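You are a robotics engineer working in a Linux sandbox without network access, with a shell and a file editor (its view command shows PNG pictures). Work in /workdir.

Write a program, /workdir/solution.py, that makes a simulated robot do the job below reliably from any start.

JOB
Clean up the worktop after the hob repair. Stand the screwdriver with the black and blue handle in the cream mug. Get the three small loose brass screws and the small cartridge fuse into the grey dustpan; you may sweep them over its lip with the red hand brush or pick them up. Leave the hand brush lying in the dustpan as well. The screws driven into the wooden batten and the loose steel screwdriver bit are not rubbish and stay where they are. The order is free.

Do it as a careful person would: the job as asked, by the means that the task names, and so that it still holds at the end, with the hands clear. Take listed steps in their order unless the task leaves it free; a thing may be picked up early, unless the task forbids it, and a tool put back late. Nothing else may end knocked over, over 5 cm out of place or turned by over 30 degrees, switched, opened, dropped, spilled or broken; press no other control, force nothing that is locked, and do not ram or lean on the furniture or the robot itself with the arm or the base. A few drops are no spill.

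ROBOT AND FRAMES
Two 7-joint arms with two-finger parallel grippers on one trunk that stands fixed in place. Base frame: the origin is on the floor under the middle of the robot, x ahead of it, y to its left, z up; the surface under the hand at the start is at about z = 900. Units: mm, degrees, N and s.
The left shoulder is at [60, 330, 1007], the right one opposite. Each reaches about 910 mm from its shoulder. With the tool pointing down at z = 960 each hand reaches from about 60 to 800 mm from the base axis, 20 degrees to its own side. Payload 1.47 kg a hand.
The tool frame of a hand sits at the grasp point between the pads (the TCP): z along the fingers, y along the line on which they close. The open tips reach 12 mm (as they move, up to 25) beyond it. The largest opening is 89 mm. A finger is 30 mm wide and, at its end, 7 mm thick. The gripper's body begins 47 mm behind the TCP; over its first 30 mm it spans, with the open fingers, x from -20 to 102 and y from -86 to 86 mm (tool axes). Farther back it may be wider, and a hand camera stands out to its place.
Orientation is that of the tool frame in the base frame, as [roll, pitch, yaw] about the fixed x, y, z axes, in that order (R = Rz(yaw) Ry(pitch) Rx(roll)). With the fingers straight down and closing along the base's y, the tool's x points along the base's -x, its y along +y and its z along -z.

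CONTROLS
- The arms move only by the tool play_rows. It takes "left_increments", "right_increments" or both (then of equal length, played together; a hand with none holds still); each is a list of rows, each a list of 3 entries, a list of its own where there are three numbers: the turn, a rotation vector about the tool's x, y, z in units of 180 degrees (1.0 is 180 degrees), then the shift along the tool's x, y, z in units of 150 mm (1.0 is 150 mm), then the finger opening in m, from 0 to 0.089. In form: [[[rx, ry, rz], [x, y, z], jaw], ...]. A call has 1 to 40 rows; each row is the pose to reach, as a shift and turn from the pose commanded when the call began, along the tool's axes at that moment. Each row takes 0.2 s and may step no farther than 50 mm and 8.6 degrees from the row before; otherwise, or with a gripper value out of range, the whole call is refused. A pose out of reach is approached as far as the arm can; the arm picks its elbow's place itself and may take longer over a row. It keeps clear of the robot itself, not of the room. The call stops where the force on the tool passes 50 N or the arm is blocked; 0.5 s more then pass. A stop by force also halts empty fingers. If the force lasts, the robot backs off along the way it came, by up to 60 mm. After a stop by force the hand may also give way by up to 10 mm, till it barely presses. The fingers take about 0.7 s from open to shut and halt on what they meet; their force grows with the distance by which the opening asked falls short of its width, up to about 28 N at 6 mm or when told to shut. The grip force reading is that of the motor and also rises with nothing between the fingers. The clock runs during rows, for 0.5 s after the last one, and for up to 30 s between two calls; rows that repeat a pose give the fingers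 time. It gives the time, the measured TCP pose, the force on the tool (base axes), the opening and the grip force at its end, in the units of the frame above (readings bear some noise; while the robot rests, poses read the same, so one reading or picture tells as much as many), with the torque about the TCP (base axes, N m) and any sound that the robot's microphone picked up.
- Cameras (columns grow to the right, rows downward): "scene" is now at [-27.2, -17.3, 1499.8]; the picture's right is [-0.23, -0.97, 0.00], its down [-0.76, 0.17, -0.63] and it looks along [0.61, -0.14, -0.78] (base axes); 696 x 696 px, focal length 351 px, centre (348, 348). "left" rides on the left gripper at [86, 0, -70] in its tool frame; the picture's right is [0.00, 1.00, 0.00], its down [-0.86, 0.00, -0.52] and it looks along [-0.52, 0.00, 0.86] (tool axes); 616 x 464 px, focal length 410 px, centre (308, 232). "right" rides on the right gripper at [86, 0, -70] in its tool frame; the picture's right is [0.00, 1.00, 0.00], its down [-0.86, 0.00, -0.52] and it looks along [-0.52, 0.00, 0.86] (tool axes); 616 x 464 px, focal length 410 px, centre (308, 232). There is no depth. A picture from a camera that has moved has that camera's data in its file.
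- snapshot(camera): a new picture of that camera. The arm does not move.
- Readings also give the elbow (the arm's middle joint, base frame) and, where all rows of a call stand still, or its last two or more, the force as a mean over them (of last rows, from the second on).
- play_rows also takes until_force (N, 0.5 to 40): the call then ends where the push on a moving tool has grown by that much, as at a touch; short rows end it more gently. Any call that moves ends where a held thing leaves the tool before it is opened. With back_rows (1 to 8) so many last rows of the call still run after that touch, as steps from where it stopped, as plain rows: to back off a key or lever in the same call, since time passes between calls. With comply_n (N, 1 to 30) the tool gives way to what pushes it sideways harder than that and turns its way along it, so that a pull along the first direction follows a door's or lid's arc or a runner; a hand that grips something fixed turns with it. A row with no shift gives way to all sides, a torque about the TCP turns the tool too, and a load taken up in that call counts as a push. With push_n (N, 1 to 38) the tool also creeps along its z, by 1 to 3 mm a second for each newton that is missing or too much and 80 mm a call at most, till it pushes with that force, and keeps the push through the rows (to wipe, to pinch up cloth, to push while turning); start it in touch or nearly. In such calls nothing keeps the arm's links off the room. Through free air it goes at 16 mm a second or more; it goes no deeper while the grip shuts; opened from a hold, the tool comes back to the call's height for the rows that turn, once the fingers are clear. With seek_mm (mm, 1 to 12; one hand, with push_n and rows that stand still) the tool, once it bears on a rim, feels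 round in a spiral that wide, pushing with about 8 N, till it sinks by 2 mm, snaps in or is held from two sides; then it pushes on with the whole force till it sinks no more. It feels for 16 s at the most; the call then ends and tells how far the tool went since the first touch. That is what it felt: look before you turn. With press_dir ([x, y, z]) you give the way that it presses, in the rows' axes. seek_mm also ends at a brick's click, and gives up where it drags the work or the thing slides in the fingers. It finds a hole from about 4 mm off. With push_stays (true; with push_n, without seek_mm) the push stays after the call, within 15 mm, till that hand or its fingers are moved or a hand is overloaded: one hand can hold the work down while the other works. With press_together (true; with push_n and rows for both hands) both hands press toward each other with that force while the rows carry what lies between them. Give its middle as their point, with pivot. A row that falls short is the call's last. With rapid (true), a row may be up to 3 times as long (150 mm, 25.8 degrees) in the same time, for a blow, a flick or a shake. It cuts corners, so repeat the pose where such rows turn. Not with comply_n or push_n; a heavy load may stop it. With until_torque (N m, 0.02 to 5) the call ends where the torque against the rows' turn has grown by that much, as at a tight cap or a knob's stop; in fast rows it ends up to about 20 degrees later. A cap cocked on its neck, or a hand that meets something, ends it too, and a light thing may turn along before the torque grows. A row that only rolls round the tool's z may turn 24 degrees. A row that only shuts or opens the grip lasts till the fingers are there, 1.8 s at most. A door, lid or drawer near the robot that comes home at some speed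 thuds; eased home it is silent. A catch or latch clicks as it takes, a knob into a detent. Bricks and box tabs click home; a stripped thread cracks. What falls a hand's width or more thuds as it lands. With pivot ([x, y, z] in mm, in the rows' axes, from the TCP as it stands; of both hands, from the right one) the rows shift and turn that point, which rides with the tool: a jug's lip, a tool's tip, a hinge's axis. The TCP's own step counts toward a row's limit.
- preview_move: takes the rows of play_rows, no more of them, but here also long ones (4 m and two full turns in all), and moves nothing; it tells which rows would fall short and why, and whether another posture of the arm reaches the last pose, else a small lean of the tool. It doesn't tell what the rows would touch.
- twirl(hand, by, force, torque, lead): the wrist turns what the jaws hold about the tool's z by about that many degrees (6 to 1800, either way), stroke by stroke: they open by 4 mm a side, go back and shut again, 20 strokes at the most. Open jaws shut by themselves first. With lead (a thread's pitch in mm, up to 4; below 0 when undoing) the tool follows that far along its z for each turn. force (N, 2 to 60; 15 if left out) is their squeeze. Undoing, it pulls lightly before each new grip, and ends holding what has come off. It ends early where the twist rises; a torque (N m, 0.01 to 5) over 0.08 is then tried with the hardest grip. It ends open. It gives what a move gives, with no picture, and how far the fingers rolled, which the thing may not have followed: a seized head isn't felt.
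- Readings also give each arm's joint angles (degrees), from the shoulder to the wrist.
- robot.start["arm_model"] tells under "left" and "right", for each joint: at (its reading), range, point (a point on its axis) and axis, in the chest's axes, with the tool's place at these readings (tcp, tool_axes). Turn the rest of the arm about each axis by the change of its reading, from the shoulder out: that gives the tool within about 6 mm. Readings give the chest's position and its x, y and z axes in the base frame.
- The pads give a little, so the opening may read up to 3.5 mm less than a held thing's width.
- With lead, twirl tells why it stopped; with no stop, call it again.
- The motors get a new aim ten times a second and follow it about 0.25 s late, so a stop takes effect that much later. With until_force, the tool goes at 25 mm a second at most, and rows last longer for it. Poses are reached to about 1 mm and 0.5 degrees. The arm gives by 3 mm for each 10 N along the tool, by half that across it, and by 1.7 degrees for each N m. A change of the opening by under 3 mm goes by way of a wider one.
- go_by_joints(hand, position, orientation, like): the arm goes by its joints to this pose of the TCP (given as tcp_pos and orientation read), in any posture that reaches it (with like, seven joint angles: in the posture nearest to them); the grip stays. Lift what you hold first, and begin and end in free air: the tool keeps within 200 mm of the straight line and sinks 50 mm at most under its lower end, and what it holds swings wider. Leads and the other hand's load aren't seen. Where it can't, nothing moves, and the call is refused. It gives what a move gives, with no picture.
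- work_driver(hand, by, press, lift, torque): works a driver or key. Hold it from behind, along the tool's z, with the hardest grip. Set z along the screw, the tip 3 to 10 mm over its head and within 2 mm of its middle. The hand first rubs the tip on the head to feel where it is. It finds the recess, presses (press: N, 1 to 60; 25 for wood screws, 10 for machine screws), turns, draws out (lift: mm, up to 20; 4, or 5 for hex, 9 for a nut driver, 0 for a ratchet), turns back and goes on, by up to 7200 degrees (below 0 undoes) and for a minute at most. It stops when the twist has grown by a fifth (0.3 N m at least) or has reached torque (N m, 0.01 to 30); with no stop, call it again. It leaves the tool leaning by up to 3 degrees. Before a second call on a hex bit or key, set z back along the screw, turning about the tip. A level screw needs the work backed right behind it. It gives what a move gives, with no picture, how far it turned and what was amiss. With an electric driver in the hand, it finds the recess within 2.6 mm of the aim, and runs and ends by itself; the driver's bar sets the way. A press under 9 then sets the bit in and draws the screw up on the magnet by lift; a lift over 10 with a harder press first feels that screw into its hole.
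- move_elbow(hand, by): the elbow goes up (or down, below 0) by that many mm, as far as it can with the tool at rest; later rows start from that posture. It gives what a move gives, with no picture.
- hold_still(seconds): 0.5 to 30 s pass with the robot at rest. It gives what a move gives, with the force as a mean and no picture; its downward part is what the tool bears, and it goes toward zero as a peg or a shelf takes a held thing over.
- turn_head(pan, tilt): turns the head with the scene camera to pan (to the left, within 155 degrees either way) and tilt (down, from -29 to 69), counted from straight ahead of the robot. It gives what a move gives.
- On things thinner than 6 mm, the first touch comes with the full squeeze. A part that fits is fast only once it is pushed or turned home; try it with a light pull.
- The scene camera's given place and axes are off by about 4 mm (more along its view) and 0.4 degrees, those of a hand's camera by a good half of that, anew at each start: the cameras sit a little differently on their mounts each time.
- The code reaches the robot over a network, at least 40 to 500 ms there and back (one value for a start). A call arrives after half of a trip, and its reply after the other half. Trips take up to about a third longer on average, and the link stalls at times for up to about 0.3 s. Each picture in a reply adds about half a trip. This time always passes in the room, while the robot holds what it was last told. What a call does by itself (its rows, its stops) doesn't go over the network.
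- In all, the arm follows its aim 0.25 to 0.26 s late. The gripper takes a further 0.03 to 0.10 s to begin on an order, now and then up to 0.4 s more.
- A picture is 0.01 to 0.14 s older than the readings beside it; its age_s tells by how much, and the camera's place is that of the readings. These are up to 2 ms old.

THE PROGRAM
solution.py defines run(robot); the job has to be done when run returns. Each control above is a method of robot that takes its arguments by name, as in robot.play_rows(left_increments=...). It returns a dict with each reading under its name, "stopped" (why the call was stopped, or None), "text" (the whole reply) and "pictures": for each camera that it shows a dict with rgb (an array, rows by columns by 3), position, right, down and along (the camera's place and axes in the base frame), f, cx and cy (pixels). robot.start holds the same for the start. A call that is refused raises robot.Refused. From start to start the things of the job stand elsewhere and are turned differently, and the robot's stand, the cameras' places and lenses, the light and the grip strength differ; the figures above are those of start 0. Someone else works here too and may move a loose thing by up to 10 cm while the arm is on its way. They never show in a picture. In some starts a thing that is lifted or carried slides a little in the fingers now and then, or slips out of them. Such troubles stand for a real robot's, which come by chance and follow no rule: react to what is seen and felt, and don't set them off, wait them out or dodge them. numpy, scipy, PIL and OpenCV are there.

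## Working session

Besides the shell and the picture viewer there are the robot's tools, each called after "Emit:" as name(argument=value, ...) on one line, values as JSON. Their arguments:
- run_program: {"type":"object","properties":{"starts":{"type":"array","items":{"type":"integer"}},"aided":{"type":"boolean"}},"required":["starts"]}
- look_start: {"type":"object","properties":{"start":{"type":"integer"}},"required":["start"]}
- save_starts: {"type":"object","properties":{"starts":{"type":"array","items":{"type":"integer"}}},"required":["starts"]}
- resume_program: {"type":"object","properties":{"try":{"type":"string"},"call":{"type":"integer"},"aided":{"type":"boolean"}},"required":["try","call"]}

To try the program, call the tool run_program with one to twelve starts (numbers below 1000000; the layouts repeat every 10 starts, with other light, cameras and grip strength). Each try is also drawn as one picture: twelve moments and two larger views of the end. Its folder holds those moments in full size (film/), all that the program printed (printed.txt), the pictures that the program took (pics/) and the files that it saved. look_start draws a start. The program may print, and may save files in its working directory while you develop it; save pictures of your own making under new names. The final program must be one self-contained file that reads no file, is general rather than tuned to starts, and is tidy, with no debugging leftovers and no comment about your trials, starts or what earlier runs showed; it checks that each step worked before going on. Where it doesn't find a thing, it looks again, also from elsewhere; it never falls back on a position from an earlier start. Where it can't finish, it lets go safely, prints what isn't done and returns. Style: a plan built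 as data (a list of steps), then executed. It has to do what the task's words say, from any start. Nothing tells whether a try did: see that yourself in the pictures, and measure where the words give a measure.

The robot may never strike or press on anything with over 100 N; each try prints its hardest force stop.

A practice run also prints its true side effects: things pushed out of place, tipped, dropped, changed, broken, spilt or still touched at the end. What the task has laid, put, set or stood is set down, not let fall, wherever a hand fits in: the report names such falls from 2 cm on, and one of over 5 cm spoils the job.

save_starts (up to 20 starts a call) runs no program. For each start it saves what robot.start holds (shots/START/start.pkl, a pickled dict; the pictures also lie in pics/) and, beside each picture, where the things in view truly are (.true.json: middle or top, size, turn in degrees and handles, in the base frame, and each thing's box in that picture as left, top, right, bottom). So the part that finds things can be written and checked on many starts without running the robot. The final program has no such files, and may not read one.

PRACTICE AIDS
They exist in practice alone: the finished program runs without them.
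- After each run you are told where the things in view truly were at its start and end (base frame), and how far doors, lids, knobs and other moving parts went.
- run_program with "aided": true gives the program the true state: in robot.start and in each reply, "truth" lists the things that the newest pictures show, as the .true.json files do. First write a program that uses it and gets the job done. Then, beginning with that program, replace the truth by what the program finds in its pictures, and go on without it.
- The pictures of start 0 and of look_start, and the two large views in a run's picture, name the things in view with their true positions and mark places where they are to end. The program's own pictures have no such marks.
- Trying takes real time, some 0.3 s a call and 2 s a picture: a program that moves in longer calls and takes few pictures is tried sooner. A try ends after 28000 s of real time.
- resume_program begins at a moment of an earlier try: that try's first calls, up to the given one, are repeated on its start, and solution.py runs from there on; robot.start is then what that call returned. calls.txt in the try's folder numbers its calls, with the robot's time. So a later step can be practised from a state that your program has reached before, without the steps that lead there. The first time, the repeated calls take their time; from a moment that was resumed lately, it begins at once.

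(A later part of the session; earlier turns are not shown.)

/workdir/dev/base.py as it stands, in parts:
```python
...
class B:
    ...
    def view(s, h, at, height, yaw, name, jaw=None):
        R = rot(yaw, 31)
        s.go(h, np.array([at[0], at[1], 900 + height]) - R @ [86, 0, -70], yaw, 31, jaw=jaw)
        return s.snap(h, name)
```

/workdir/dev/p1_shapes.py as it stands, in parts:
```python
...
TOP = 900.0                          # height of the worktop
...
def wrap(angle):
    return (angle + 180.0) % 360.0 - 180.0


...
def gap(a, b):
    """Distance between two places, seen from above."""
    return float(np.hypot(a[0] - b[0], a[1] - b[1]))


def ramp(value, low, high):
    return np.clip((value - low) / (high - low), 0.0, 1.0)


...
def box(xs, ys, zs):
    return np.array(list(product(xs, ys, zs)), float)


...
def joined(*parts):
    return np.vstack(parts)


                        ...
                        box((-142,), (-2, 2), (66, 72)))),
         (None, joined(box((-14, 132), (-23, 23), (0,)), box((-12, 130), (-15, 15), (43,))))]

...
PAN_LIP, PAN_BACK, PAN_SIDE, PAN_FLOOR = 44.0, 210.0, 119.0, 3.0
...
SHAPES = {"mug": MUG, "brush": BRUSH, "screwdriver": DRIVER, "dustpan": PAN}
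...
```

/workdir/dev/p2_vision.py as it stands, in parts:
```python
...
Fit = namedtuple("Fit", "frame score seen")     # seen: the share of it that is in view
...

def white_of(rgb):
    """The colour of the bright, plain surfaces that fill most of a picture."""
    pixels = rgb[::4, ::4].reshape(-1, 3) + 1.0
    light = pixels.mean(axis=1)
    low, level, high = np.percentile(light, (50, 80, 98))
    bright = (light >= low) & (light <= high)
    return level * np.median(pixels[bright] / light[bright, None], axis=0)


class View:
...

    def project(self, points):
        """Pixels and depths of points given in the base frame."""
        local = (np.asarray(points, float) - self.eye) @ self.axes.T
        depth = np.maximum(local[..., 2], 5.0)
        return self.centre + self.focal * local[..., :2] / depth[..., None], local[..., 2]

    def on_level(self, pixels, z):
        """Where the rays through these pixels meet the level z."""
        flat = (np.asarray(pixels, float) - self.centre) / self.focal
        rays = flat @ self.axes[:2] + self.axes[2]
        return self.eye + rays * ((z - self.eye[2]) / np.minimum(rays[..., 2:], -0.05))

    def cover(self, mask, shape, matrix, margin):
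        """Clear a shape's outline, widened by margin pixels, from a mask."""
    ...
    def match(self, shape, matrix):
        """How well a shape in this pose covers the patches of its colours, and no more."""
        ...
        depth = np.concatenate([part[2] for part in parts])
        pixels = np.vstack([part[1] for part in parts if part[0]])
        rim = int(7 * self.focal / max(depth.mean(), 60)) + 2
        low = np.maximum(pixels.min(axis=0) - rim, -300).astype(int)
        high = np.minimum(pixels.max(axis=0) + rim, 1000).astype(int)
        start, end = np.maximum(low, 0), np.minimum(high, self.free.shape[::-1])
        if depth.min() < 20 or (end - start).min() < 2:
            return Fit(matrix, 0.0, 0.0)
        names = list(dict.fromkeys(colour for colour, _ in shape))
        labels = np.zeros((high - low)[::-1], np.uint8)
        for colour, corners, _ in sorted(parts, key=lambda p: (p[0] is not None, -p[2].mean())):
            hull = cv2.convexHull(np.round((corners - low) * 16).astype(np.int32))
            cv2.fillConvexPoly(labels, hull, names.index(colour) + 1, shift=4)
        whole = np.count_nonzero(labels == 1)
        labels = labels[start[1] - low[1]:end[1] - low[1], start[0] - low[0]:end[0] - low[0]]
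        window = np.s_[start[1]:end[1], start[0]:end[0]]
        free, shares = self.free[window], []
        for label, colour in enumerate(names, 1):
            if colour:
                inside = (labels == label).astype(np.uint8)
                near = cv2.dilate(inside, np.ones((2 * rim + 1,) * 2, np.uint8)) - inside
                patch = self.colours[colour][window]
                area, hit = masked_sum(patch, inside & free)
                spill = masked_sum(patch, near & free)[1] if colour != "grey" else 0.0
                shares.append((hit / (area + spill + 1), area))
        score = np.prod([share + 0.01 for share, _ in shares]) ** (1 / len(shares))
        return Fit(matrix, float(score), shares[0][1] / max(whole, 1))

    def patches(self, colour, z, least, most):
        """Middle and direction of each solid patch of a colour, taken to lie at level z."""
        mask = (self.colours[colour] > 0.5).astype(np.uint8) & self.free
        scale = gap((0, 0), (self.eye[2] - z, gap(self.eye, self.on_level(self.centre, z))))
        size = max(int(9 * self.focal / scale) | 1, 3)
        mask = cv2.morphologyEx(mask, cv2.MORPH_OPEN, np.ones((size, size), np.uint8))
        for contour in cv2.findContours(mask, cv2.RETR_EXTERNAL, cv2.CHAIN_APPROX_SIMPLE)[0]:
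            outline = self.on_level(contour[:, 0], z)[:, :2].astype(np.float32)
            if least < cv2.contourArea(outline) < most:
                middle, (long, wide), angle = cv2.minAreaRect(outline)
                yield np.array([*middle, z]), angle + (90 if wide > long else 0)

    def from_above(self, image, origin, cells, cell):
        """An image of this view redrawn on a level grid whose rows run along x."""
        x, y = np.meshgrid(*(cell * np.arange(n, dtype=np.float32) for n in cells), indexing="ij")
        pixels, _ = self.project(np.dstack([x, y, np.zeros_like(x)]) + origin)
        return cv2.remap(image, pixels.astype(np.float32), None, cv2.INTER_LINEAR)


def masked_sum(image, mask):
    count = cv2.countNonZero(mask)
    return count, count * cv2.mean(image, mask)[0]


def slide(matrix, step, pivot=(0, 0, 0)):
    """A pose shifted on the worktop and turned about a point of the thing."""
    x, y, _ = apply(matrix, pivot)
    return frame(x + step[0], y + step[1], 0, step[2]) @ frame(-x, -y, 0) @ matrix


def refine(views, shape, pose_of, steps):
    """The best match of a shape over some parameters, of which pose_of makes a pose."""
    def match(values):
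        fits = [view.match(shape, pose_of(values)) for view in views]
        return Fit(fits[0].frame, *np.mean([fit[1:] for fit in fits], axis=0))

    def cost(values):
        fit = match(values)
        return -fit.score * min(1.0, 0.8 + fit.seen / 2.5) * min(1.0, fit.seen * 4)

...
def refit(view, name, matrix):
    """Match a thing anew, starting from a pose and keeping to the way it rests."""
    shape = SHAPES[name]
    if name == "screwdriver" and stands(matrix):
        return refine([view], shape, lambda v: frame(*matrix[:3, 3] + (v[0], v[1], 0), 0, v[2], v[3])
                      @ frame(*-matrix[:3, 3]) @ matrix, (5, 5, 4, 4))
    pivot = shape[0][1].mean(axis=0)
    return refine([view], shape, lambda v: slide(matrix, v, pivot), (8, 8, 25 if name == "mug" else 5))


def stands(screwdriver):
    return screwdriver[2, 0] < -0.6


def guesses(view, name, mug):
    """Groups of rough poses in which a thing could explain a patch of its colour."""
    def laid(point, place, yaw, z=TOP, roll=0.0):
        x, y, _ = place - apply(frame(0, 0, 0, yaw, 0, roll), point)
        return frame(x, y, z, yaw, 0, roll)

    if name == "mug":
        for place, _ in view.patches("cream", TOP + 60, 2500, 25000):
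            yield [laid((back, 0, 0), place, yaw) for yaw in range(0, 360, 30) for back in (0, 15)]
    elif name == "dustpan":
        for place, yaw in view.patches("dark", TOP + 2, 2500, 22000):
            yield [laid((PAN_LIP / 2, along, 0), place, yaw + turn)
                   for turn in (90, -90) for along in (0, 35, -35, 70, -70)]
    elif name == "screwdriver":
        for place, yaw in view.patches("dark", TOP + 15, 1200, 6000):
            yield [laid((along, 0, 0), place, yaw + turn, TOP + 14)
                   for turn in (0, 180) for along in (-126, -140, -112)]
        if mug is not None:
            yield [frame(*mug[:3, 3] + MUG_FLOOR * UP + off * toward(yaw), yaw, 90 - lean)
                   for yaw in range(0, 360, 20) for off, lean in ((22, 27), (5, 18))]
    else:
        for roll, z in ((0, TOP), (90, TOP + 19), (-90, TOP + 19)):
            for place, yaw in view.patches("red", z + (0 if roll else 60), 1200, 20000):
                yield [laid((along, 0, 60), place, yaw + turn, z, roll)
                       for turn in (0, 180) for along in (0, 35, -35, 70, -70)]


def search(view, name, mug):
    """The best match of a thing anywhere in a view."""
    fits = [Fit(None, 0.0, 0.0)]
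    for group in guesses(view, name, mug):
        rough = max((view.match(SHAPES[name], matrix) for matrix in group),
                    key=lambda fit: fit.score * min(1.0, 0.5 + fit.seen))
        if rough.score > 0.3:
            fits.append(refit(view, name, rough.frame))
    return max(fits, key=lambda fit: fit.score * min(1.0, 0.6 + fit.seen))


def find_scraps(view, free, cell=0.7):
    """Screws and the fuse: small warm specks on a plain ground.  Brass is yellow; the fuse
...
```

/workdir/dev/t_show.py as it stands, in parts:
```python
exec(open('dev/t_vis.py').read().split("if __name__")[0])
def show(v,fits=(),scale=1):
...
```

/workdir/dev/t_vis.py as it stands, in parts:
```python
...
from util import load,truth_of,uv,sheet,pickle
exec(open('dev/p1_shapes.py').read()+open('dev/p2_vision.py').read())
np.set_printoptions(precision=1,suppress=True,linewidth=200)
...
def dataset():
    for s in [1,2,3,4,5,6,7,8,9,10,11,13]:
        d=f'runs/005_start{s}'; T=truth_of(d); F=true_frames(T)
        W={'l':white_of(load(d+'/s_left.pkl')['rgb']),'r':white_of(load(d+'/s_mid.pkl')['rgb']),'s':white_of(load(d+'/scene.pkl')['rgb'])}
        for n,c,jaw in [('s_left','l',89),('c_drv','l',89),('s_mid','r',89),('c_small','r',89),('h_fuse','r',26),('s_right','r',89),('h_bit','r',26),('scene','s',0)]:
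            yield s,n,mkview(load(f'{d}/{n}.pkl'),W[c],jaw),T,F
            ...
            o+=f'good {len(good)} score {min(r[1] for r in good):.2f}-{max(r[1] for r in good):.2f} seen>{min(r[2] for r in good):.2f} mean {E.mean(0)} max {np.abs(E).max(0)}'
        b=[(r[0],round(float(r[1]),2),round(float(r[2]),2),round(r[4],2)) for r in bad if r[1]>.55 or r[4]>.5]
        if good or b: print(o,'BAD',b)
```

View /workdir/dev/v.png

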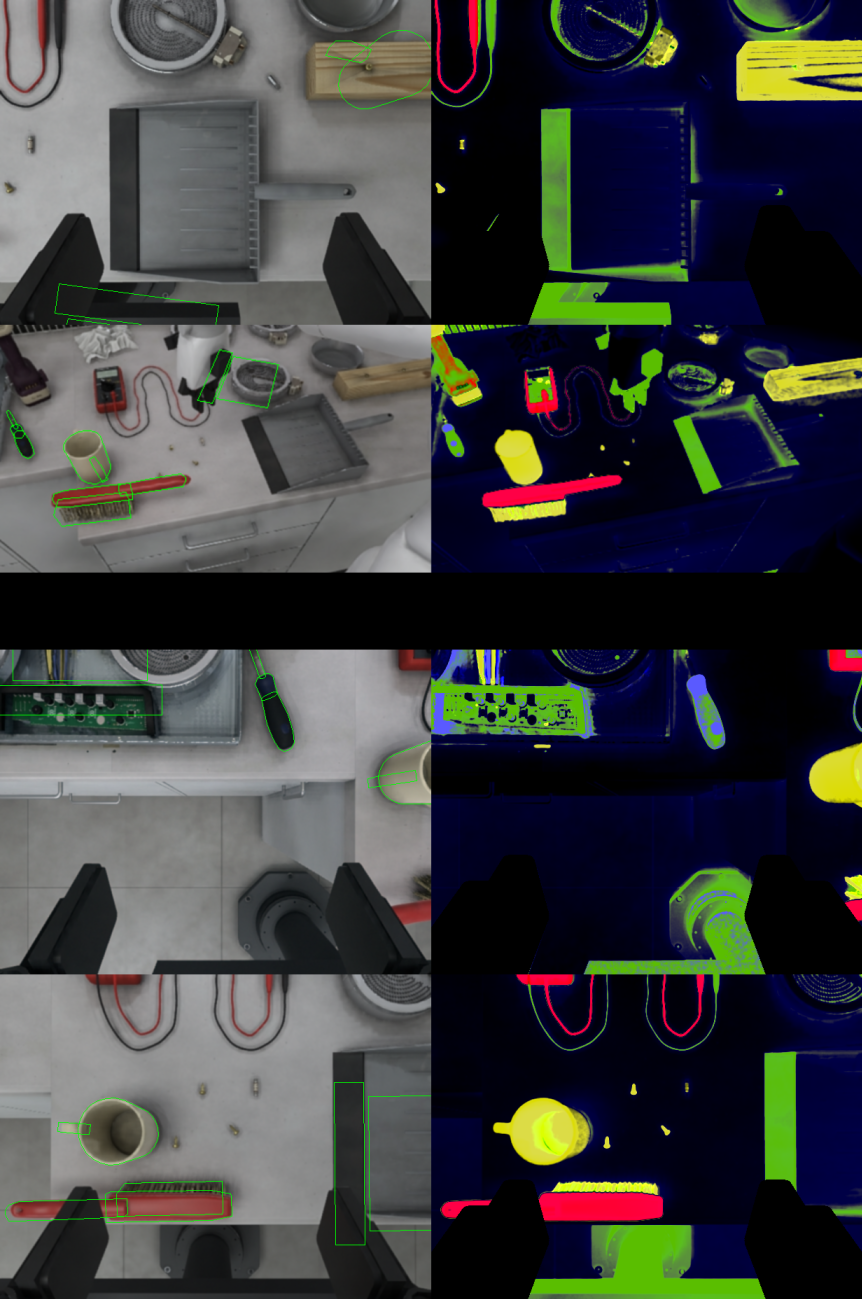

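```bash
cd /workdir && python3 - <<'E'
s=open('dev/p2_vision.py').read()
a=s.index('def white_of'); b=s.index('    def project')
s=s[:a]+'''def balance_of(rgb):
    """A camera's white (the plain surfaces that fill most of a picture) and the tint
    that is left in its blacks after dividing by that white."""
    pixels = cv2.blur(rgb, (5, 5))[::4, ::4].reshape(-1, 3) + 1.0
    light = pixels.mean(axis=1)
    darkest, low, level, high = np.percentile(light, (10, 50, 80, 98))
    bright = (light >= low) & (light <= high)
    white = level * np.median(pixels[bright] / light[bright, None], axis=0)
    black = pixels[light <= darkest] / white
    return white, np.median(black - black.mean(axis=1, keepdims=True), axis=0)


class View:
    """A picture with its colours sorted into classes; free marks where no robot is."""

    def __init__(self, picture, balance):
        self.eye = np.array(picture["position"], float)
        self.axes = np.array([picture[axis] for axis in ("right", "down", "along")], float)
        self.focal = picture["f"]
        self.centre = np.array([picture["cx"], picture["cy"]]) - 0.5
        rgb = picture["rgb"] / balance[0]
        rgb -= balance[1] * ramp(rgb.mean(axis=2, keepdims=True), 1.0, 0.2)
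        self.rgb = cv2.GaussianBlur(np.maximum(rgb, 0).astype(np.float32), (0, 0), 0.8)
        self.free = np.ones(rgb.shape[:2], np.uint8)
        r, g, b = cv2.split(self.rgb + 0.02)
        light, red, yellow = (r + g + b) / 3, np.log(r / g), np.log((r + g) / (2 * b))
        blue, untinted = ramp(yellow, -0.12, -0.22), ramp(np.abs(red), 0.25, 0.12)
        self.colours = {
            "red": ramp(red, 0.25, 0.45) * ramp(red - yellow, 0.0, 0.1),
            "cream": ramp(yellow, 0.06, 0.12) * ramp(red, 0.16, 0.11) * ramp(light, 0.12, 0.2),
            "blue": blue * ramp(light, 0.8, 0.6),
            "black": ramp(light, 0.45, 0.32) * (1 - blue) * untinted,
            "dark": ramp(light, 0.58, 0.34) * untinted * ramp(yellow, 0.2, 0.1),
            "grey": ramp(light, 1.15, 0.6) * ramp(light, 0.25, 0.4)}

'''+s[b:]
s=s.replace('''        names = list(dict.fromkeys(colour for colour, _ in shape))''','''        names = list(dict.fromkeys(colour for colour, _ in shape))''')
s=s.replace('''key=lambda p: (p[0] is not None, -p[2].mean())''','''key=lambda part: -part[2].mean()''')
s=s.replace('''                spill = masked_sum(patch, near & free)[1] if colour != "grey" else 0.0
                shares.append((hit / (area + spill + 1), area))
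        score = np.prod([share + 0.01 for share, _ in shares]) ** (1 / len(shares))
        return Fit(matrix, float(score), shares[0][1] / max(whole, 1))
''','''                spill = masked_sum(patch, near & free)[1] if label == 1 else 0.0
                shares.append(hit / (area + spill + 1))
                areas.append(area)
        weights = np.minimum(areas, areas[0]) + 1.0
        score = np.exp(np.average(np.log(np.add(shares, 0.01)), weights=weights))
        return Fit(matrix, float(score), areas[0] / max(whole, 1))
''').replace("free, shares = self.free[window], []","free, shares, areas = self.free[window], [], []")
s=s.replace('''                near = cv2.dilate(inside, np.ones((2 * rim + 1,) * 2, np.uint8)) - inside
                patch = self.colours[colour][window]
                area, hit = masked_sum(patch, inside & free)
                spill = masked_sum(patch, near & free)[1] if label == 1 else 0.0
                shares.append(hit / (area + spill + 1))
                areas.append(area)
''','''                patch = self.colours[colour][window]
                area, hit = masked_sum(patch, inside & free)
                spill = 0.0
                if label == 1:
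                    near = cv2.dilate(inside, np.ones((2 * rim + 1,) * 2, np.uint8)) - inside
                    spill = masked_sum(patch, near & free)[1]
                shares.append(hit / (area + spill + 1))
                areas.append(area)
''')
a=s.index('    def patches'); b=s.index('    def from_above')
s=s[:a]+'''    def patches(self, mask, z, width, least, most):
        """Middle and direction of each patch of some width and area, taken to lie at level z."""
        distance = np.linalg.norm(self.eye - self.on_level(self.centre, z))
        size = max(int(width * self.focal / distance) | 1, 3)
        mask = cv2.morphologyEx(np.uint8(mask) & self.free, cv2.MORPH_OPEN,
                                cv2.getStructuringElement(cv2.MORPH_ELLIPSE, (size, size)))
        for contour in cv2.findContours(mask, cv2.RETR_EXTERNAL, cv2.CHAIN_APPROX_SIMPLE)[0]:
            outline = self.on_level(contour[:, 0], z)[:, :2].astype(np.float32)
            if least < cv2.contourArea(outline) < most:
                middle, (long, wide), angle = cv2.minAreaRect(outline)
                yield np.array([*middle, z]), angle + (90 if wide > long else 0)

'''+s[b:]
s=s.replace('view.patches("cream", TOP + 60, 2500, 25000)','view.patches(view.colours["cream"] > 0.5, TOP + 60, 20, 2500, 25000)')
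s=s.replace('''        for place, yaw in view.patches("dark", TOP + 2, 2500, 22000):
            yield [laid((PAN_LIP / 2, along, 0), place, yaw + turn)
                   for turn in (90, -90) for along in (0, 35, -35, 70, -70)]''','''        for level in (0.5, 0.95):
            for place, yaw in view.patches(view.colours["dark"] > level, TOP + 2, 24, 2500, 22000):
                yield [laid((PAN_LIP / 2, along, 0), place, yaw + turn)
                       for turn in (90, -90) for along in range(-75, 76, 25)]''')
s=s.replace('''        for place, yaw in view.patches("dark", TOP + 15, 1200, 6000):''','''        handle = view.colours["black"] + view.colours["blue"] > 0.5
        for place, yaw in view.patches(handle, TOP + 15, 14, 1200, 6000):''')
s=s.replace('view.patches("red", z + (0 if roll else 60), 1200, 20000)','view.patches(view.colours["red"] > 0.5, TOP + (20 if roll else 60), 9, 1200, 20000)')
s=s.replace('''    pivot = shape[0][1].mean(axis=0)
    return refine([view], shape, lambda v: slide(matrix, v, pivot), (8, 8, 25 if name == "mug" else 5))
''','''    pivot = shape[0][1].mean(axis=0)
    fit = refine([view], shape, lambda v: slide(matrix, v, pivot), (8, 8, 5))
    if name == "mug":
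        turned = [view.match(shape, slide(fit.frame, (0, 0, turn))) for turn in range(0, 360, 10)]
        matrix = max(turned, key=lambda other: other.score).frame
        fit = refine([view], shape, lambda v: slide(matrix, v), (2, 2, 6))
    return fit
''')
s=s.replace("for yaw in range(0, 360, 30) for back in (0, 15)]","for yaw in range(0, 360, 45) for back in (0, 15)]")
s=s.replace("return max(fits, key=lambda fit: fit.score * min(1.0, 0.6 + fit.seen))","return max(fits, key=worth)")
s=s.replace("key=lambda fit: fit.score * min(1.0, 0.5 + fit.seen))","key=worth)")
s=s.replace('''def masked_sum''','''def worth(fit):
    """A match counts for less when little of the thing is in view."""
    return fit.score * (0.5 + 0.5 * fit.seen)


def masked_sum''')
s=s.replace("return -fit.score * min(1.0, 0.8 + fit.seen / 2.5) * min(1.0, fit.seen * 4)","return -fit.score * (0.85 + 0.15 * fit.seen) * min(1.0, 4 * fit.seen)")
open('dev/p2_vision.py','w').write(s)
s=open('dev/p1_shapes.py').read()
s=s.replace('(None, joined(box((-14, 132)','("cream", joined(box((-14, 132)')
open('dev/p1_shapes.py','w').write(s)
s=open('dev/t_vis.py').read().replace('white_of','balance_of').replace("round(r[4],2)) for r in bad if r[1]>.55 or r[4]>.5]","round(float(r[4]),2)) for r in bad if r[1]*(.5+.5*r[2])>.58 or r[4]>.6]")
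open('dev/t_vis.py','w').write(s)
E
python3 dev/t_vis.py
cat > dev/t_small.py <<'E'
exec(open('dev/t_vis.py').read().split("if __name__")[0])
np.set_printoptions(precision=2,suppress=True,linewidth=200)
rows={}; t0=time.time(); n0=0
for s,n,v,T,F in dataset():
    if n=='scene': continue
    free=v.free.copy(); n0+=1
    for k in ('mug','brush','screwdriver'): v.cover(free,SHAPES[k],F[k],3)
    sc=find_scraps(v,free)
    tr=[('screw',t) for t in T['case screw']]+[('fuse',t) for t in T['13 amp fuse']]
    for place,yaw,plain,W,red,sp,pk,ar in sc:
        k,t=min(tr,key=lambda a:gap(a[1]['centre'],place)); e=gap(t['centre'],place)
        if e<12: rows.setdefault((k,n),[]).append((e,abs(wrap(2*(yaw-t['yaw']-90))/2),plain,W,red,*sp,pk,ar))
        elif plain>.5: print('FP',s,n,place,np.array([plain,W,red,*sp,pk,ar]))
print((time.time()-t0)/n0,'e yaw plain W red s0 s1 peak area')
for k,r in sorted(rows.items()): print(k,len(r),np.min(r,0)[2:],np.max(r,0))
E
python3 dev/t_small.py
```

```text
per view 0.9708412463466326
('brush', 'c_drv')  BAD [(1, 0.98, 0.3, 0.0), (6, 0.89, 0.34, 0.0), (9, 0.91, 0.32, 0.0)]
('brush', 'c_small') good 4 score 0.85-0.94 seen>0.27 mean [-0.7  2.3  0.   0.2] max [3.7 8.7 0.  0.8] BAD [(1, 0.94, 0.3, 0.26), (3, 0.99, 0.49, 0.36), (4, 0.97, 0.49, 0.38), (7, 0.87, 0.64, 0.43), (9, 0.83, 0.78, 0.65), (10, 0.82, 0.42, 0.32), (11, 0.93, 0.3, 0.26), (13, 0.93, 0.49, 0.36)]
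('brush', 'h_fuse') good 2 score 0.82-0.84 seen>0.29 mean [-0.3  5.1 -0.   1.6] max [1.3 6.1 0.  4.8] BAD [(3, 0.87, 0.34, 0.25), (7, 0.85, 0.4, 0.28), (8, 0.82, 0.47, 0.34), (13, 0.87, 0.34, 0.25)]
('brush', 's_mid') good 12 score 0.86-0.91 seen>0.59 mean [ 0.4  0.5 -0.   0.2] max [5.  7.3 0.  1. ] BAD []
('brush', 'scene') good 12 score 0.82-0.85 seen>1.00 mean [ 2.6 -2.1  0.  -0.6] max [8.2 5.6 0.  2. ] BAD []
('dustpan', 'c_small') good 12 score 0.89-1.00 seen>0.74 mean [ 3.   0.3 -0.   0.6] max [6.7 4.5 0.  1.1] BAD []
('dustpan', 'h_bit')  BAD [(2, 0.81, 0.58, 0.0), (6, 0.66, 0.84, 0.0)]
('dustpan', 'h_fuse') good 12 score 0.78-0.91 seen>0.64 mean [2.  2.  0.  0.7] max [7.5 6.8 0.  1.9] BAD []
('dustpan', 's_left')  BAD [(2, 0.79, 0.53, 0.0)]
('dustpan', 's_mid') good 12 score 0.94-0.97 seen>0.41 mean [ 2.9  0.  -0.   0.2] max [6.6 4.1 0.  0.7] BAD []
('dustpan', 's_right') good 10 score 0.78-0.97 seen>0.81 mean [ 1.8 -0.7 -0.  -0. ] max [6.4 4.9 0.  0.4] BAD [(2, 0.86, 0.83, 0.39), (9, 0.88, 0.67, 0.82)]
('dustpan', 'scene') good 12 score 0.92-0.96 seen>1.00 mean [ 4.   2.9 -0.  -0.1] max [11.8  7.6  0.   0.8] BAD []
('mug', 'c_drv') good 1 score 0.99-0.99 seen>0.31 mean [  3.1  -5.4   0.  -72.2] max [ 3.1  5.4  0.  72.2] BAD []
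('mug', 'c_small') good 7 score 0.91-0.98 seen>0.35 mean [  1.2   0.2  -0.  -40. ] max [  6.1   4.4   0.  177. ] BAD []
('mug', 's_left') good 12 score 0.92-0.97 seen>0.42 mean [ 1.3  0.7  0.  20.6] max [  5.6   4.9   0.  130.2] BAD []
('mug', 's_mid') good 12 score 0.93-0.97 seen>0.81 mean [ 1.  1. -0. 26.] max [  4.6   5.2   0.  154. ] BAD []
('mug', 's_right')  BAD [(1, 0.65, 1.0, 0.0), (3, 0.74, 0.8, 0.0), (4, 0.65, 1.0, 0.0), (5, 0.71, 0.93, 0.0), (6, 0.69, 0.97, 0.0), (7, 0.65, 1.0, 0.0), (8, 0.69, 1.0, 0.0), (9, 0.74, 0.78, 0.0), (10, 0.65, 1.0, 0.0), (13, 0.72, 0.88, 0.0)]
('mug', 'scene') good 12 score 0.90-0.96 seen>1.00 mean [ 1.4  1.  -0.  13.8] max [ 11.9   6.8   0.  178.8] BAD []
('screwdriver', 'c_drv') good 12 score 0.86-0.90 seen>1.00 mean [-0.7 -1.1 -0.   0.6] max [4.2 4.6 0.  1.2] BAD []
('screwdriver', 'h_bit')  BAD [(2, 0.69, 0.74, 0.0), (4, 0.67, 0.87, 0.0), (6, 0.68, 0.84, 0.0), (10, 0.63, 0.86, 0.0), (11, 0.67, 0.8, 0.0), (13, 0.68, 0.81, 0.0)]
('screwdriver', 'h_fuse')  BAD [(1, 0.69, 0.93, 0.0), (2, 0.78, 0.86, 0.0), (3, 0.71, 0.94, 0.0), (4, 0.75, 0.9, 0.0), (5, 0.7, 0.94, 0.0), (7, 0.68, 0.96, 0.0), (8, 0.78, 0.65, 0.0), (9, 0.63, 0.97, 0.0), (10, 0.78, 0.77, 0.0), (11, 0.71, 0.93, 0.0), (13, 0.72, 0.96, 0.0)]
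('screwdriver', 's_left') good 12 score 0.82-0.88 seen>1.00 mean [ 0.4 -1.  -0.   1.1] max [4.2 5.8 0.  1.6] BAD []
('screwdriver', 's_mid') good 2 score 0.80-0.80 seen>1.00 mean [-1.5  2.  -0.   0.7] max [5.6 2.1 0.  1. ] BAD [(2, 0.7, 0.97, 0.0)]
('screwdriver', 's_right')  BAD [(2, 0.71, 0.96, 0.0)]
('screwdriver', 'scene') good 12 score 0.67-0.78 seen>1.00 mean [-0.7 -1.9 -0.   1.5] max [8.5 9.6 0.  3.8] BAD []
FP 1 s_left [285.14 285.65 904.  ] [  0.96  19.51   0.42   3.26   4.98   0.13 210.7 ]
FP 1 s_left [551.81 532.6  904.  ] [  0.7   19.76   0.33   1.72   6.87   0.15 179.34]
FP 1 s_left [669.28 521.03 904.  ] [  0.57   5.16   1.32   2.2    4.05   0.05 103.88]
FP 1 s_mid [275.75  47.01 904.  ] [  0.79  17.56   0.44   2.78   4.69   0.15 183.75]
FP 1 s_mid [276.23 -90.88 904.  ] [  0.84  22.62   0.42   3.15   5.26   0.14 212.66]
FP 1 s_mid [716.23 116.24 904.  ] [  0.72 113.35   0.9    1.9    4.79   1.5  183.26]
FP 1 h_fuse [ 309.97 -280.74  904.  ] [  0.63  28.23   0.3    2.37   6.09   0.21 235.69]
FP 1 s_right [ 275.5  -349.69  904.  ] [  0.86  17.21   0.46   3.01   4.68   0.12 187.18]
FP 1 s_right [ 275.46 -279.48  904.  ] [ 0.7   5.67  0.26  2.24  3.16  0.08 82.81]
FP 1 s_right [ 419.32 -517.99  904.  ] [ 0.93  1.91  0.56  1.13  2.83  0.05 37.73]
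FP 1 s_right [ 631.42 -440.83  904.  ] [  0.53   9.67   0.28   1.82   4.28   0.15 110.74]
FP 1 s_right [ 679.4  -641.17  904.  ] [ 0.67  2.25  0.42  0.95  2.28  0.07 29.89]
FP 1 s_right [ 687.25 -665.47  904.  ] [ 0.81  1.66  0.51  1.5   1.67  0.05 30.87]
FP 1 h_bit [ 617.34 -433.65  904.  ] [ 0.58  6.46  0.42  1.81  2.09  0.14 57.33]
FP 1 h_bit [ 615.53 -415.33  904.  ] [ 0.61  2.46 -0.24  1.41  2.1   0.07 36.26]
FP 1 h_bit [ 642.48 -449.63  904.  ] [  0.63  14.54   0.39   2.51   4.65   0.18 139.65]
FP 1 h_bit [ 671.98 -591.75  904.  ] [ 0.66 10.41  0.41  1.02  3.78  0.19 69.09]
FP 2 s_left [288.58 284.08 904.  ] [  0.95  16.65   0.42   3.22   4.63   0.11 196.49]
FP 2 s_left [501.59 582.81 904.  ] [  0.69  14.15   0.28   1.39   6.63   0.12 142.1 ]
FP 2 s_left [590.9 632.  904. ] [  0.55   8.78   0.28   1.85   4.28   0.11 100.45]
FP 2 s_left [726.15 106.43 904.  ] [  0.58 134.7    0.24   2.21   6.07   1.21 294.98]
FP 2 s_mid [655.38 163.72 904.  ] [ 0.71  9.28  0.97  1.5   5.74  0.13 91.14]
FP 2 s_mid [672.67 163.96 904.  ] [ 0.7   4.04  0.96  1.49  1.87  0.11 40.18]
FP 2 s_mid [684.31 164.4  904.  ] [ 0.64  2.29  0.97  1.32  1.44  0.09 26.95]
FP 2 s_mid [ 692.24 -293.48  904.  ] [  0.72  14.95   0.57   3.56   3.83   0.12 191.59]
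FP 2 h_fuse [ 271.37 -221.41  904.  ] [  0.89   8.54   0.46   1.74   7.38   0.06 147.  ]
FP 2 s_right [ 262.2  -428.38  904.  ] [ 0.64  5.08  0.48  2.03  2.71  0.09 74.97]
FP 2 s_right [ 366.37 -464.91  904.  ] [ 0.94  3.9   0.49  2.    2.83  0.06 71.05]
FP 2 s_right [ 579.85 -390.2   904.  ] [  0.54  12.     0.35   2.17   3.89   0.17 124.46]
FP 2 s_right [ 599.96 -403.49  904.  ] [  0.52  10.75   0.42   2.43   2.61   0.17 105.35]
FP 2 s_right [ 691.74 -287.11  904.  ] [  0.68  11.48   0.55   3.07   3.74   0.09 159.74]
FP 2 h_bit [ 570.72 -388.36  904.  ] [ 0.6   6.13  0.46  1.66  1.81  0.16 47.04]
FP 2 h_bit [ 593.52 -402.31  904.  ] [ 0.6  11.71  0.44  1.98  3.    0.18 98.98]
FP 3 s_left [283.6  285.63 904.  ] [  0.96  15.14   0.5    3.25   4.38   0.11 182.28]
FP 3 s_left [732.9  636.24 904.  ] [ 0.95  4.07  0.33  1.27  2.35  0.11 41.16]
FP 3 s_mid [273.95 -92.01 904.  ] [  0.97  16.93   0.45   3.3    4.74   0.11 186.69]
FP 3 s_mid [273.46  47.58 904.  ] [  0.92  13.43   0.53   2.84   4.7    0.1  162.19]
FP 3 s_right [ 273.69 -351.31  904.  ] [  0.97  13.32   0.49   2.81   4.69   0.1  157.29]
FP 3 s_right [ 679.41 -366.68  904.  ] [  0.53  11.96  -0.02   2.8    4.65   0.1  171.01]
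FP 3 s_right [ 678.38 -386.53  904.  ] [ 0.71 10.39  0.5   2.24  2.58  0.17 96.53]
FP 3 s_right [ 701.81 -401.94  904.  ] [  0.63  17.6    0.4    2.97   3.52   0.19 178.36]
FP 3 h_bit [ 588.41 -429.41  904.  ] [  0.78   7.37   0.41   1.56   6.89   0.06 131.32]
FP 3 h_bit [ 665.17 -386.05  904.  ] [ 0.58  7.25  0.45  1.82  1.96  0.17 54.88]
FP 3 h_bit [ 688.84 -400.41  904.  ] [  0.6   13.19   0.44   2.03   2.99   0.19 105.35]
FP 4 s_left [282.72 287.78 904.  ] [  0.97  14.52   0.46   3.27   4.32   0.1  179.83]
FP 4 s_left [309.57 185.99 904.  ] [ 0.83  2.87  1.07  0.57  4.84  0.07 33.81]
FP 4 s_left [415.68 181.31 904.  ] [ 0.82  1.32  0.61  1.54  1.65  0.05 27.93]
FP 4 s_left [547.55 537.67 904.  ] [  0.69  22.52   0.31   1.66   7.15   0.16 187.67]
FP 4 s_left [566.2  344.83 904.  ] [ 0.85  2.38  0.75  1.34  2.88  0.05 46.55]
FP 4 s_left [694.36  67.54 904.  ] [ 0.55  1.5   0.37  1.    2.12  0.05 25.97]
FP 4 s_mid [271.73  49.89 904.  ] [  0.88  15.66   0.49   2.24   5.36   0.13 169.05]
FP 4 s_mid [272.93 -88.51 904.  ] [  0.95  18.15   0.45   2.69   5.08   0.13 175.42]
FP 4 s_mid [271.94 -57.04 904.  ] [ 0.77  6.03  0.36  1.62  3.54  0.09 73.5 ]
FP 4 s_mid [280.63 -26.8  904.  ] [ 0.82  1.63  0.34  0.97  2.55  0.05 27.93]
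FP 4 s_mid [711.33 116.53 904.  ] [  0.73 114.03   0.9    1.86   4.64   1.5  191.1 ]
FP 4 c_small [ 393.29 -292.5   904.  ] [ 1.    2.46  0.93  1.05  3.85  0.06 44.59]
FP 4 c_small [ 405.03 -291.33  904.  ] [ 1.    2.4   0.75  1.56  2.34  0.05 43.61]
FP 4 s_right [ 271.12 -349.89  904.  ] [  0.88  18.3    0.46   2.86   5.28   0.13 190.61]
FP 4 s_right [ 627.04 -439.64  904.  ] [  0.59  11.19   0.37   2.24   3.08   0.17 109.27]
FP 4 s_right [ 648.29 -453.99  904.  ] [ 0.63  9.82  0.37  2.29  2.51  0.16 93.1 ]
FP 4 h_bit [ 536.78 -480.14  904.  ] [ 0.82  2.76  0.39  1.55  2.87  0.05 54.88]
FP 4 h_bit [ 615.31 -435.16  904.  ] [ 0.58  7.58  0.46  1.89  2.08  0.16 59.78]
FP 5 s_left [284.43 283.45 904.  ] [  0.96  21.36   0.45   3.41   4.99   0.13 211.19]
FP 5 s_left [322.01 208.71 904.  ] [ 0.95  2.53  0.34  1.09  2.53  0.07 35.77]
FP 5 s_left [595.29 541.06 904.  ] [ 0.8   1.57  0.28  0.82  3.42  0.05 31.85]
FP 5 s_mid [273.47 -88.   904.  ] [  0.97  16.25   0.38   2.88   4.74   0.12 185.22]
FP 5 s_mid [272.66  50.33 904.  ] [  0.9   10.68   0.49   2.39   4.27   0.11 135.24]
FP 5 s_right [ 273.57 -348.27  904.  ] [  0.97   9.61   0.42   2.62   3.77   0.1  128.38]
FP 5 s_right [ 319.13 -357.17  904.  ] [ 0.87  1.91  0.46  0.74  3.21  0.06 29.89]
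FP 5 s_right [ 674.99 -490.17  904.  ] [  0.55  13.04   0.38   2.16   3.8    0.17 127.89]
FP 5 s_right [ 696.44 -503.48  904.  ] [ 0.56  9.31  0.37  2.31  2.58  0.14 92.61]
FP 5 h_bit [ 585.7  -527.67  904.  ] [ 0.76  1.82  0.44  0.73  4.35  0.05 35.28]
FP 5 h_bit [ 662.82 -486.22  904.  ] [ 0.57  6.34  0.47  1.73  1.96  0.15 48.02]
FP 5 h_bit [ 686.42 -500.41  904.  ] [  0.57  12.33   0.48   2.03   3.21   0.18 108.78]
FP 6 s_left [283.27 284.36 904.  ] [  0.96  13.12   0.41   3.24   4.56   0.09 177.38]
FP 6 s_left [548.06 486.95 904.  ] [  0.76  19.29   0.31   1.75   7.33   0.14 192.57]
FP 6 s_left [586.31 289.22 904.  ] [ 0.91  4.01  0.64  1.59  3.47  0.06 70.56]
FP 6 s_left [724.5  433.92 904.  ] [ 0.62  2.36  0.42  1.17  1.96  0.08 31.85]
FP 6 s_mid [ 246.86 -155.01  904.  ] [  0.64  15.59   0.33   2.99   5.07   0.1  188.65]
FP 6 s_mid [ 247.11 -186.61  904.  ] [ 0.56  2.8   0.33  1.09  3.03  0.08 40.18]
FP 6 s_mid [248.98  62.14 904.  ] [ 0.63  1.69 -0.68  1.19  1.99  0.06 29.89]
FP 6 s_mid [278.31 -87.43 904.  ] [  0.85  14.31   0.39   2.94   4.88   0.1  177.87]
FP 6 s_right [ 244.86 -424.28  904.  ] [ 0.53  2.36  0.5   1.42  2.07  0.06 36.75]
FP 6 s_right [ 277.86 -350.08  904.  ] [  0.83   9.01   0.39   2.52   3.83   0.09 125.93]
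FP 6 s_right [ 275.76 -280.54  904.  ] [ 0.74  3.23  0.46  1.23  2.66  0.08 42.14]
FP 6 s_right [ 311.61 -330.04  904.  ] [  0.55  20.33   0.52   3.42   3.85   0.14 199.92]
FP 6 s_right [ 420.67 -562.91  904.  ] [ 0.88  4.13  0.49  1.6   3.47  0.06 71.54]
FP 6 s_right [ 468.2  -534.84  904.  ] [ 0.8   1.72  0.49  0.84  3.25  0.05 32.83]
FP 6 s_right [ 629.37 -488.35  904.  ] [ 0.69  7.45  0.39  1.83  2.24  0.16 67.62]
FP 6 s_right [ 653.8  -503.98  904.  ] [  0.75  12.09   0.3    2.35   4.76   0.16 126.42]
FP 6 s_right [ 673.89 -500.92  904.  ] [ 0.64  4.32 -0.03  1.34  2.51  0.11 49.  ]
FP 6 s_right [ 677.76 -693.05  904.  ] [ 0.66  1.64  0.5   0.87  2.43  0.06 26.95]
FP 6 s_right [ 686.88 -714.22  904.  ] [  0.6    9.46   0.45   1.89   7.49   0.07 161.21]
FP 6 h_bit [ 540.2  -525.44  904.  ] [  0.81  11.39   0.38   1.96   7.71   0.06 187.18]
FP 6 h_bit [ 616.12 -482.72  904.  ] [ 0.57  6.81  0.46  1.79  2.04  0.15 53.41]
FP 6 h_bit [ 639.97 -496.18  904.  ] [  0.59  17.13   0.46   2.32   3.63   0.23 141.61]
FP 7 s_left [282.   284.28 904.  ] [  0.96  17.61   0.46   3.14   4.89   0.12 202.86]
FP 7 s_left [417.88 180.84 904.  ] [ 0.98  1.4   0.61  1.4   1.68  0.05 27.93]
FP 7 s_left [547.9  536.35 904.  ] [  0.7   19.29   0.3    1.76   6.97   0.13 188.65]
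FP 7 s_left [591.33  19.68 904.  ] [  0.74  36.51   1.01   1.55   6.77   0.33 154.35]
FP 7 s_left [669.57 526.47 904.  ] [  0.61   7.82   1.06   2.16   7.72   0.05 165.13]
FP 7 c_drv [753.21 391.85 904.  ] [ 0.5   3.34  0.95  1.34  3.79  0.05 63.21]
FP 7 s_mid [259.66 -44.49 904.  ] [ 0.54  1.67  0.43  1.05  1.84  0.06 25.48]
FP 7 s_mid [275.82  46.5  904.  ] [  0.93  16.2    0.47   2.66   4.52   0.14 174.44]
FP 7 s_mid [712.92 110.63 904.  ] [  0.71 119.46   0.9    1.81   5.9    1.58 211.19]
FP 7 h_fuse [ 313.35 -280.1   904.  ] [  0.72  30.08   0.45   2.41   6.34   0.19 240.1 ]
FP 7 s_right [ 247.25 -329.29  904.  ] [ 0.69  1.64  0.43  1.02  2.19  0.06 26.95]
FP 7 s_right [ 276.13 -353.05  904.  ] [  0.87  17.56   0.49   2.89   4.64   0.13 179.34]
FP 7 s_right [ 416.61 -521.59  904.  ] [ 0.95  2.14  0.49  1.4   2.58  0.05 42.14]
FP 7 s_right [ 498.55 -488.87  904.  ] [ 0.65  1.28  0.49  0.92  2.46  0.05 25.97]
FP 7 s_right [ 645.96 -456.69  904.  ] [ 0.54  9.95  0.44  2.21  2.51  0.17 92.12]
FP 7 s_right [ 696.1 -679.4  904. ] [ 0.73  4.46  0.43  1.63  4.01  0.06 80.85]
FP 7 h_bit [ 615.06 -441.1   904.  ] [ 0.58  6.86  0.46  1.76  2.02  0.16 53.9 ]
FP 7 h_bit [ 638.93 -454.95  904.  ] [  0.58  12.58   0.47   2.03   3.62   0.18 114.66]
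FP 8 s_left [281.73 281.92 904.  ] [  0.97  15.44   0.47   3.26   4.69   0.1  193.06]
FP 8 s_left [416.53 176.76 904.  ] [ 0.99  1.69  0.63  1.25  2.47  0.05 35.28]
FP 8 s_left [428.95 176.37 904.  ] [ 1.    3.61  0.59  1.66  3.86  0.05 74.48]
FP 8 s_left [545.02 399.86 904.  ] [ 0.86  2.58  0.57  0.76  4.73  0.05 42.14]
FP 8 s_left [545.39 424.47 904.  ] [ 0.89  3.32  0.62  0.79  5.47  0.06 53.9 ]
FP 8 s_left [698.29  64.65 904.  ] [ 0.52  2.49  0.17  1.31  2.41  0.07 37.73]
FP 8 c_drv [627.39 432.1  904.  ] [ 0.56  6.96  0.67  1.02  7.14  0.08 96.53]
FP 8 s_mid [244.94 -39.5  904.  ] [ 0.63  2.55 -0.24  0.97  4.33  0.06 43.12]
FP 8 s_mid [ 247.27 -144.4   904.  ] [ 0.66  4.35  0.48  1.42  5.78  0.07 58.8 ]
FP 8 s_mid [246.53  17.38 904.  ] [ 0.64  1.46 -0.61  0.81  3.14  0.05 25.97]
FP 8 s_mid [ 247.01 -187.85  904.  ] [ 0.69  1.41  0.19  1.18  2.09  0.05 25.48]
FP 8 s_mid [277.68 -91.06 904.  ] [  0.86  16.08   0.44   3.     4.69   0.12 180.32]
FP 8 s_mid [277.1   46.56 904.  ] [  0.79  10.61   0.43   2.63   4.23   0.09 142.59]
FP 8 s_mid [713.21 112.43 904.  ] [  0.68 117.54   0.91   1.96   4.53   1.52 186.2 ]
FP 8 h_fuse [ 311.68 -280.22  904.  ] [  0.73  27.18   0.45   2.58   6.43   0.16 249.9 ]
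FP 8 s_right [ 275.87 -350.89  904.  ] [  0.89  13.13   0.43   3.     4.41   0.1  164.64]
FP 8 s_right [ 502.5  -489.51  904.  ] [ 0.65  1.7   0.47  1.19  2.39  0.05 34.3 ]
FP 8 s_right [ 629.97 -443.97  904.  ] [  0.68  13.37   0.35   2.17   4.32   0.19 137.69]
FP 8 s_right [ 650.97 -457.25  904.  ] [  0.71   9.12   0.39   2.4    2.7    0.13 100.94]
FP 8 s_right [ 699.32 -686.    904.  ] [ 0.77  4.29  0.41  1.98  3.42  0.06 76.93]
FP 8 h_bit [ 540.33 -481.3   904.  ] [  0.73   7.16   0.41   1.33   8.06   0.06 124.95]
FP 8 h_bit [ 618.41 -438.72  904.  ] [ 0.59  7.5   0.47  1.83  1.97  0.17 53.9 ]
FP 8 h_bit [ 642.69 -452.86  904.  ] [  0.57  12.54   0.46   1.92   3.97   0.18 114.17]
FP 9 s_left [284.06 286.66 904.  ] [  0.96  16.38   0.42   3.15   4.7    0.11 184.24]
FP 9 s_left [359.15 225.61 904.  ] [  0.64  10.01   0.55   1.43   5.63   0.11 106.82]
FP 9 s_left [598.99 583.89 904.  ] [  0.76  18.61   0.35   1.68   6.88   0.14 175.91]
FP 9 s_left [607.75 407.72 904.  ] [ 0.85  2.47  0.43  1.25  1.59  0.09 27.93]
FP 9 s_left [731.87 643.34 904.  ] [ 0.67  5.46  0.09  1.03  2.49  0.2  38.22]
FP 9 c_drv [617.01 408.64 904.  ] [ 0.55  7.5   0.26  1.77  3.33  0.12 85.75]
FP 9 c_drv [617.62 433.62 904.  ] [ 0.62  4.33  0.27  1.52  3.24  0.07 65.17]
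FP 9 s_mid [274.95  51.54 904.  ] [  0.92  15.86   0.46   2.85   4.78   0.12 177.38]
FP 9 s_mid [275.48 -87.75 904.  ] [  0.96  18.94   0.39   3.04   5.14   0.13 191.59]
FP 9 s_right [ 275.26 -347.69  904.  ] [  0.96  14.25   0.4    3.     4.55   0.11 171.99]
FP 9 s_right [ 350.42 -358.24  904.  ] [ 0.6   2.71  0.3   1.9   2.18  0.07 42.63]
FP 9 s_right [ 680.81 -383.38  904.  ] [  0.5   10.97   0.47   2.42   2.54   0.17 103.39]
FP 9 h_bit [ 667.03 -382.51  904.  ] [ 0.58  6.88  0.42  1.83  2.09  0.15 58.8 ]
FP 9 h_bit [ 690.53 -397.48  904.  ] [ 0.64 12.09  0.45  2.24  2.6   0.19 98.49]
FP 9 h_bit [ 718.62 -548.66  904.  ] [  0.64  18.33   0.42   1.31   5.34   0.22 116.62]
FP 10 s_left [287.75 283.06 904.  ] [  0.97  18.25   0.42   3.3    5.09   0.11 200.41]
FP 10 s_left [554.3  530.93 904.  ] [  0.69  19.48   0.32   2.14   6.89   0.13 190.12]
FP 10 s_left [559.78 352.1  904.  ] [ 0.88  3.41  0.35  1.22  1.87  0.11 33.81]
FP 10 s_left [672.14 585.82 904.  ] [ 0.55  4.24  0.25  0.92  5.66  0.07 57.82]
FP 10 s_left [704.82  58.02 904.  ] [ 0.62  3.69  0.29  1.63  3.26  0.07 55.37]
FP 10 s_mid [248.8  -41.79 904.  ] [ 0.66  1.73  0.29  1.28  1.71  0.06 27.93]
FP 10 s_mid [251.36 -61.88 904.  ] [ 0.62  3.38  0.5   2.11  2.59  0.06 61.74]
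FP 10 s_mid [278.87 -91.2  904.  ] [  0.95  17.05   0.43   2.74   4.7    0.13 170.52]
FP 10 s_mid [278.75  46.78 904.  ] [  0.9   14.26   0.46   2.31   4.7    0.12 154.35]
FP 10 s_mid [ 409.59 -255.8   904.  ] [  1.    11.14   0.58   2.14   4.46   0.13 125.93]
FP 10 s_mid [716.76 109.33 904.  ] [  0.7  116.46   0.92   1.84   4.83   1.47 194.53]
FP 10 s_right [ 280.3  -351.22  904.  ] [  0.85  17.02   0.47   2.98   5.02   0.11 189.63]
FP 10 s_right [ 631.49 -444.59  904.  ] [  0.56  10.8    0.36   2.     3.97   0.16 113.19]
FP 10 s_right [ 652.52 -458.53  904.  ] [ 0.51  9.93  0.42  2.36  2.4   0.16 91.14]
FP 10 s_right [ 702.89 -688.25  904.  ] [ 0.79  2.8   0.39  2.    2.26  0.05 53.9 ]
FP 10 h_bit [ 619.22 -421.17  904.  ] [ 0.65  3.63 -0.26  1.64  2.33  0.08 48.51]
FP 10 h_bit [ 620.47 -439.54  904.  ] [ 0.69  7.19  0.41  1.78  1.98  0.17 56.84]
FP 10 h_bit [ 643.6  -454.28  904.  ] [ 0.69 11.2   0.42  1.97  2.89  0.18 94.08]
FP 11 s_left [285.99 284.75 904.  ] [  0.97  16.83   0.42   3.17   4.68   0.11 195.02]
FP 11 s_left [549.08 533.3  904.  ] [  0.69  15.79   0.33   1.69   6.66   0.12 166.6 ]
FP 11 s_left [693.63 580.08 904.  ] [  0.54  10.35   0.06   1.87   4.91   0.13 118.09]
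FP 11 s_mid [278.6  -91.65 904.  ] [  0.84  17.35   0.47   3.06   4.66   0.12 192.57]
FP 11 s_mid [278.26  45.61 904.  ] [  0.8   13.32   0.4    2.61   4.3    0.12 153.86]
FP 11 s_mid [676.66 106.02 904.  ] [  0.61  99.7    0.86   3.46   6.24   0.49 320.95]
FP 11 s_mid [715.98 115.24 904.  ] [  0.68 102.33   0.92   1.78   4.48   1.38 170.52]
FP 11 h_fuse [ 313.27 -278.7   904.  ] [  0.65  22.04   0.29   2.17   6.82   0.15 225.89]
FP 11 s_right [ 261.64 -393.39  904.  ] [ 0.63  1.98  0.53  1.52  1.62  0.06 31.85]
FP 11 s_right [ 279.38 -350.58  904.  ] [  0.86  15.74   0.44   2.91   4.69   0.12 182.77]
FP 11 s_right [ 278.7  -279.19  904.  ] [ 0.6   2.34  0.23  1.25  2.45  0.06 38.71]
FP 11 s_right [ 489.95 -491.47  904.  ] [ 0.68  1.55  0.55  1.1   2.2   0.05 29.89]
FP 11 s_right [ 509.29 -490.08  904.  ] [ 0.72  2.02  0.46  1.1   3.88  0.05 40.18]
FP 11 s_right [ 682.68 -644.35  904.  ] [ 0.58  6.64  0.43  1.34  3.92  0.11 79.38]
FP 11 h_bit [ 619.24 -435.5   904.  ] [ 0.58  7.2   0.43  1.86  2.04  0.16 60.76]
FP 11 h_bit [ 618.5  -415.65  904.  ] [ 0.59  3.33 -0.22  1.44  3.12  0.07 53.41]
FP 11 h_bit [ 642.75 -450.28  904.  ] [ 0.6  10.62  0.43  2.13  2.73  0.17 95.55]
FP 11 h_bit [ 671.22 -602.64  904.  ] [ 0.57  2.23  0.4   1.12  1.99  0.07 28.91]
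FP 13 s_left [285.01 284.99 904.  ] [  0.97  16.54   0.45   3.15   5.3    0.11 193.06]
FP 13 s_left [635.28 388.26 904.  ] [ 0.79  1.82  0.74  1.07  2.95  0.05 35.77]
FP 13 c_drv [616.67 409.59 904.  ] [ 0.55  8.15  0.31  1.96  3.21  0.12 90.16]
FP 13 c_drv [616.9  434.43 904.  ] [ 0.63  5.12  0.24  1.38  4.03  0.08 73.5 ]
FP 13 s_mid [274.52 -90.36 904.  ] [  0.97  15.84   0.41   2.97   4.64   0.12 177.38]
FP 13 s_mid [274.94  49.68 904.  ] [  0.92  11.91   0.44   2.77   4.52   0.09 156.8 ]
FP 13 s_right [ 274.76 -351.6   904.  ] [  0.95  11.93   0.46   2.81   4.34   0.1  152.39]
FP 13 s_right [ 351.  -361.6  904. ] [ 0.59  4.78  0.32  2.23  2.84  0.08 71.05]
FP 13 s_right [ 675.26 -388.18  904.  ] [  0.58  12.34   0.41   2.6    2.63   0.18 117.6 ]
FP 13 s_right [ 697.85 -403.48  904.  ] [  0.53  15.73   0.42   2.84   3.47   0.17 163.66]
FP 13 h_bit [ 574.09 -431.02  904.  ] [ 0.75  1.42  0.35  0.99  2.46  0.05 27.93]
FP 13 h_bit [ 663.75 -388.03  904.  ] [ 0.58  6.06  0.44  1.76  1.87  0.15 50.96]
FP 13 h_bit [ 687.11 -402.35  904.  ] [  0.56  12.     0.44   1.99   3.1    0.18 104.37]
FP 13 h_bit [ 713.98 -555.91  904.  ] [ 0.5   7.94  0.44  1.61  4.2   0.1  91.63]
0.3080367758160546 e yaw plain W red s0 s1 peak area
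('fuse', 'c_small') 12 [  0.99   9.66   0.36   1.79   4.28   0.11 108.29] [  4.75   1.93   1.    15.49   0.46   2.05   4.9    0.16 144.55]
('fuse', 'h_fuse') 12 [ 0.99  8.93  0.34  1.74  4.2   0.1  98.98] [  4.75   1.66   1.    14.95   0.44   2.07   5.06   0.16 148.96]
('fuse', 's_mid') 12 [  1.     9.3    0.34   1.77   3.95   0.1  107.8 ] [  5.31   3.23   1.    17.17   0.45   2.24   5.01   0.17 171.99]
('fuse', 's_right') 8 [  1.     8.63   0.35   1.81   3.98   0.09 104.37] [  6.23   2.41   1.    13.41   0.43   1.98   4.82   0.14 140.63]
('screw', 'c_small') 36 [  0.91  21.41   0.16   1.85   4.44   0.23 147.49] [  5.41   4.06   1.    27.77   0.22   2.11   5.14   0.34 174.93]
('screw', 'h_fuse') 36 [  0.77  23.29   0.16   1.8    5.16   0.23 150.43] [  6.65   6.97   1.    40.41   0.2    2.03   6.17   0.4  211.68]
('screw', 's_left') 2 [  0.83  22.94   0.18   2.16   4.73   0.25 162.68] [  5.19  10.23   0.93  30.51   0.18   2.31   5.39   0.25 202.86]
('screw', 's_mid') 36 [  0.91  17.54   0.15   1.91   4.39   0.2  144.55] [  6.46   2.86   1.    28.87   0.24   2.27   5.22   0.31 197.47]
('screw', 's_right') 7 [  0.9   24.21   0.18   2.17   3.9    0.26 150.43] [  8.3    8.82   1.    28.68   0.2    2.59   4.88   0.31 189.14]
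```

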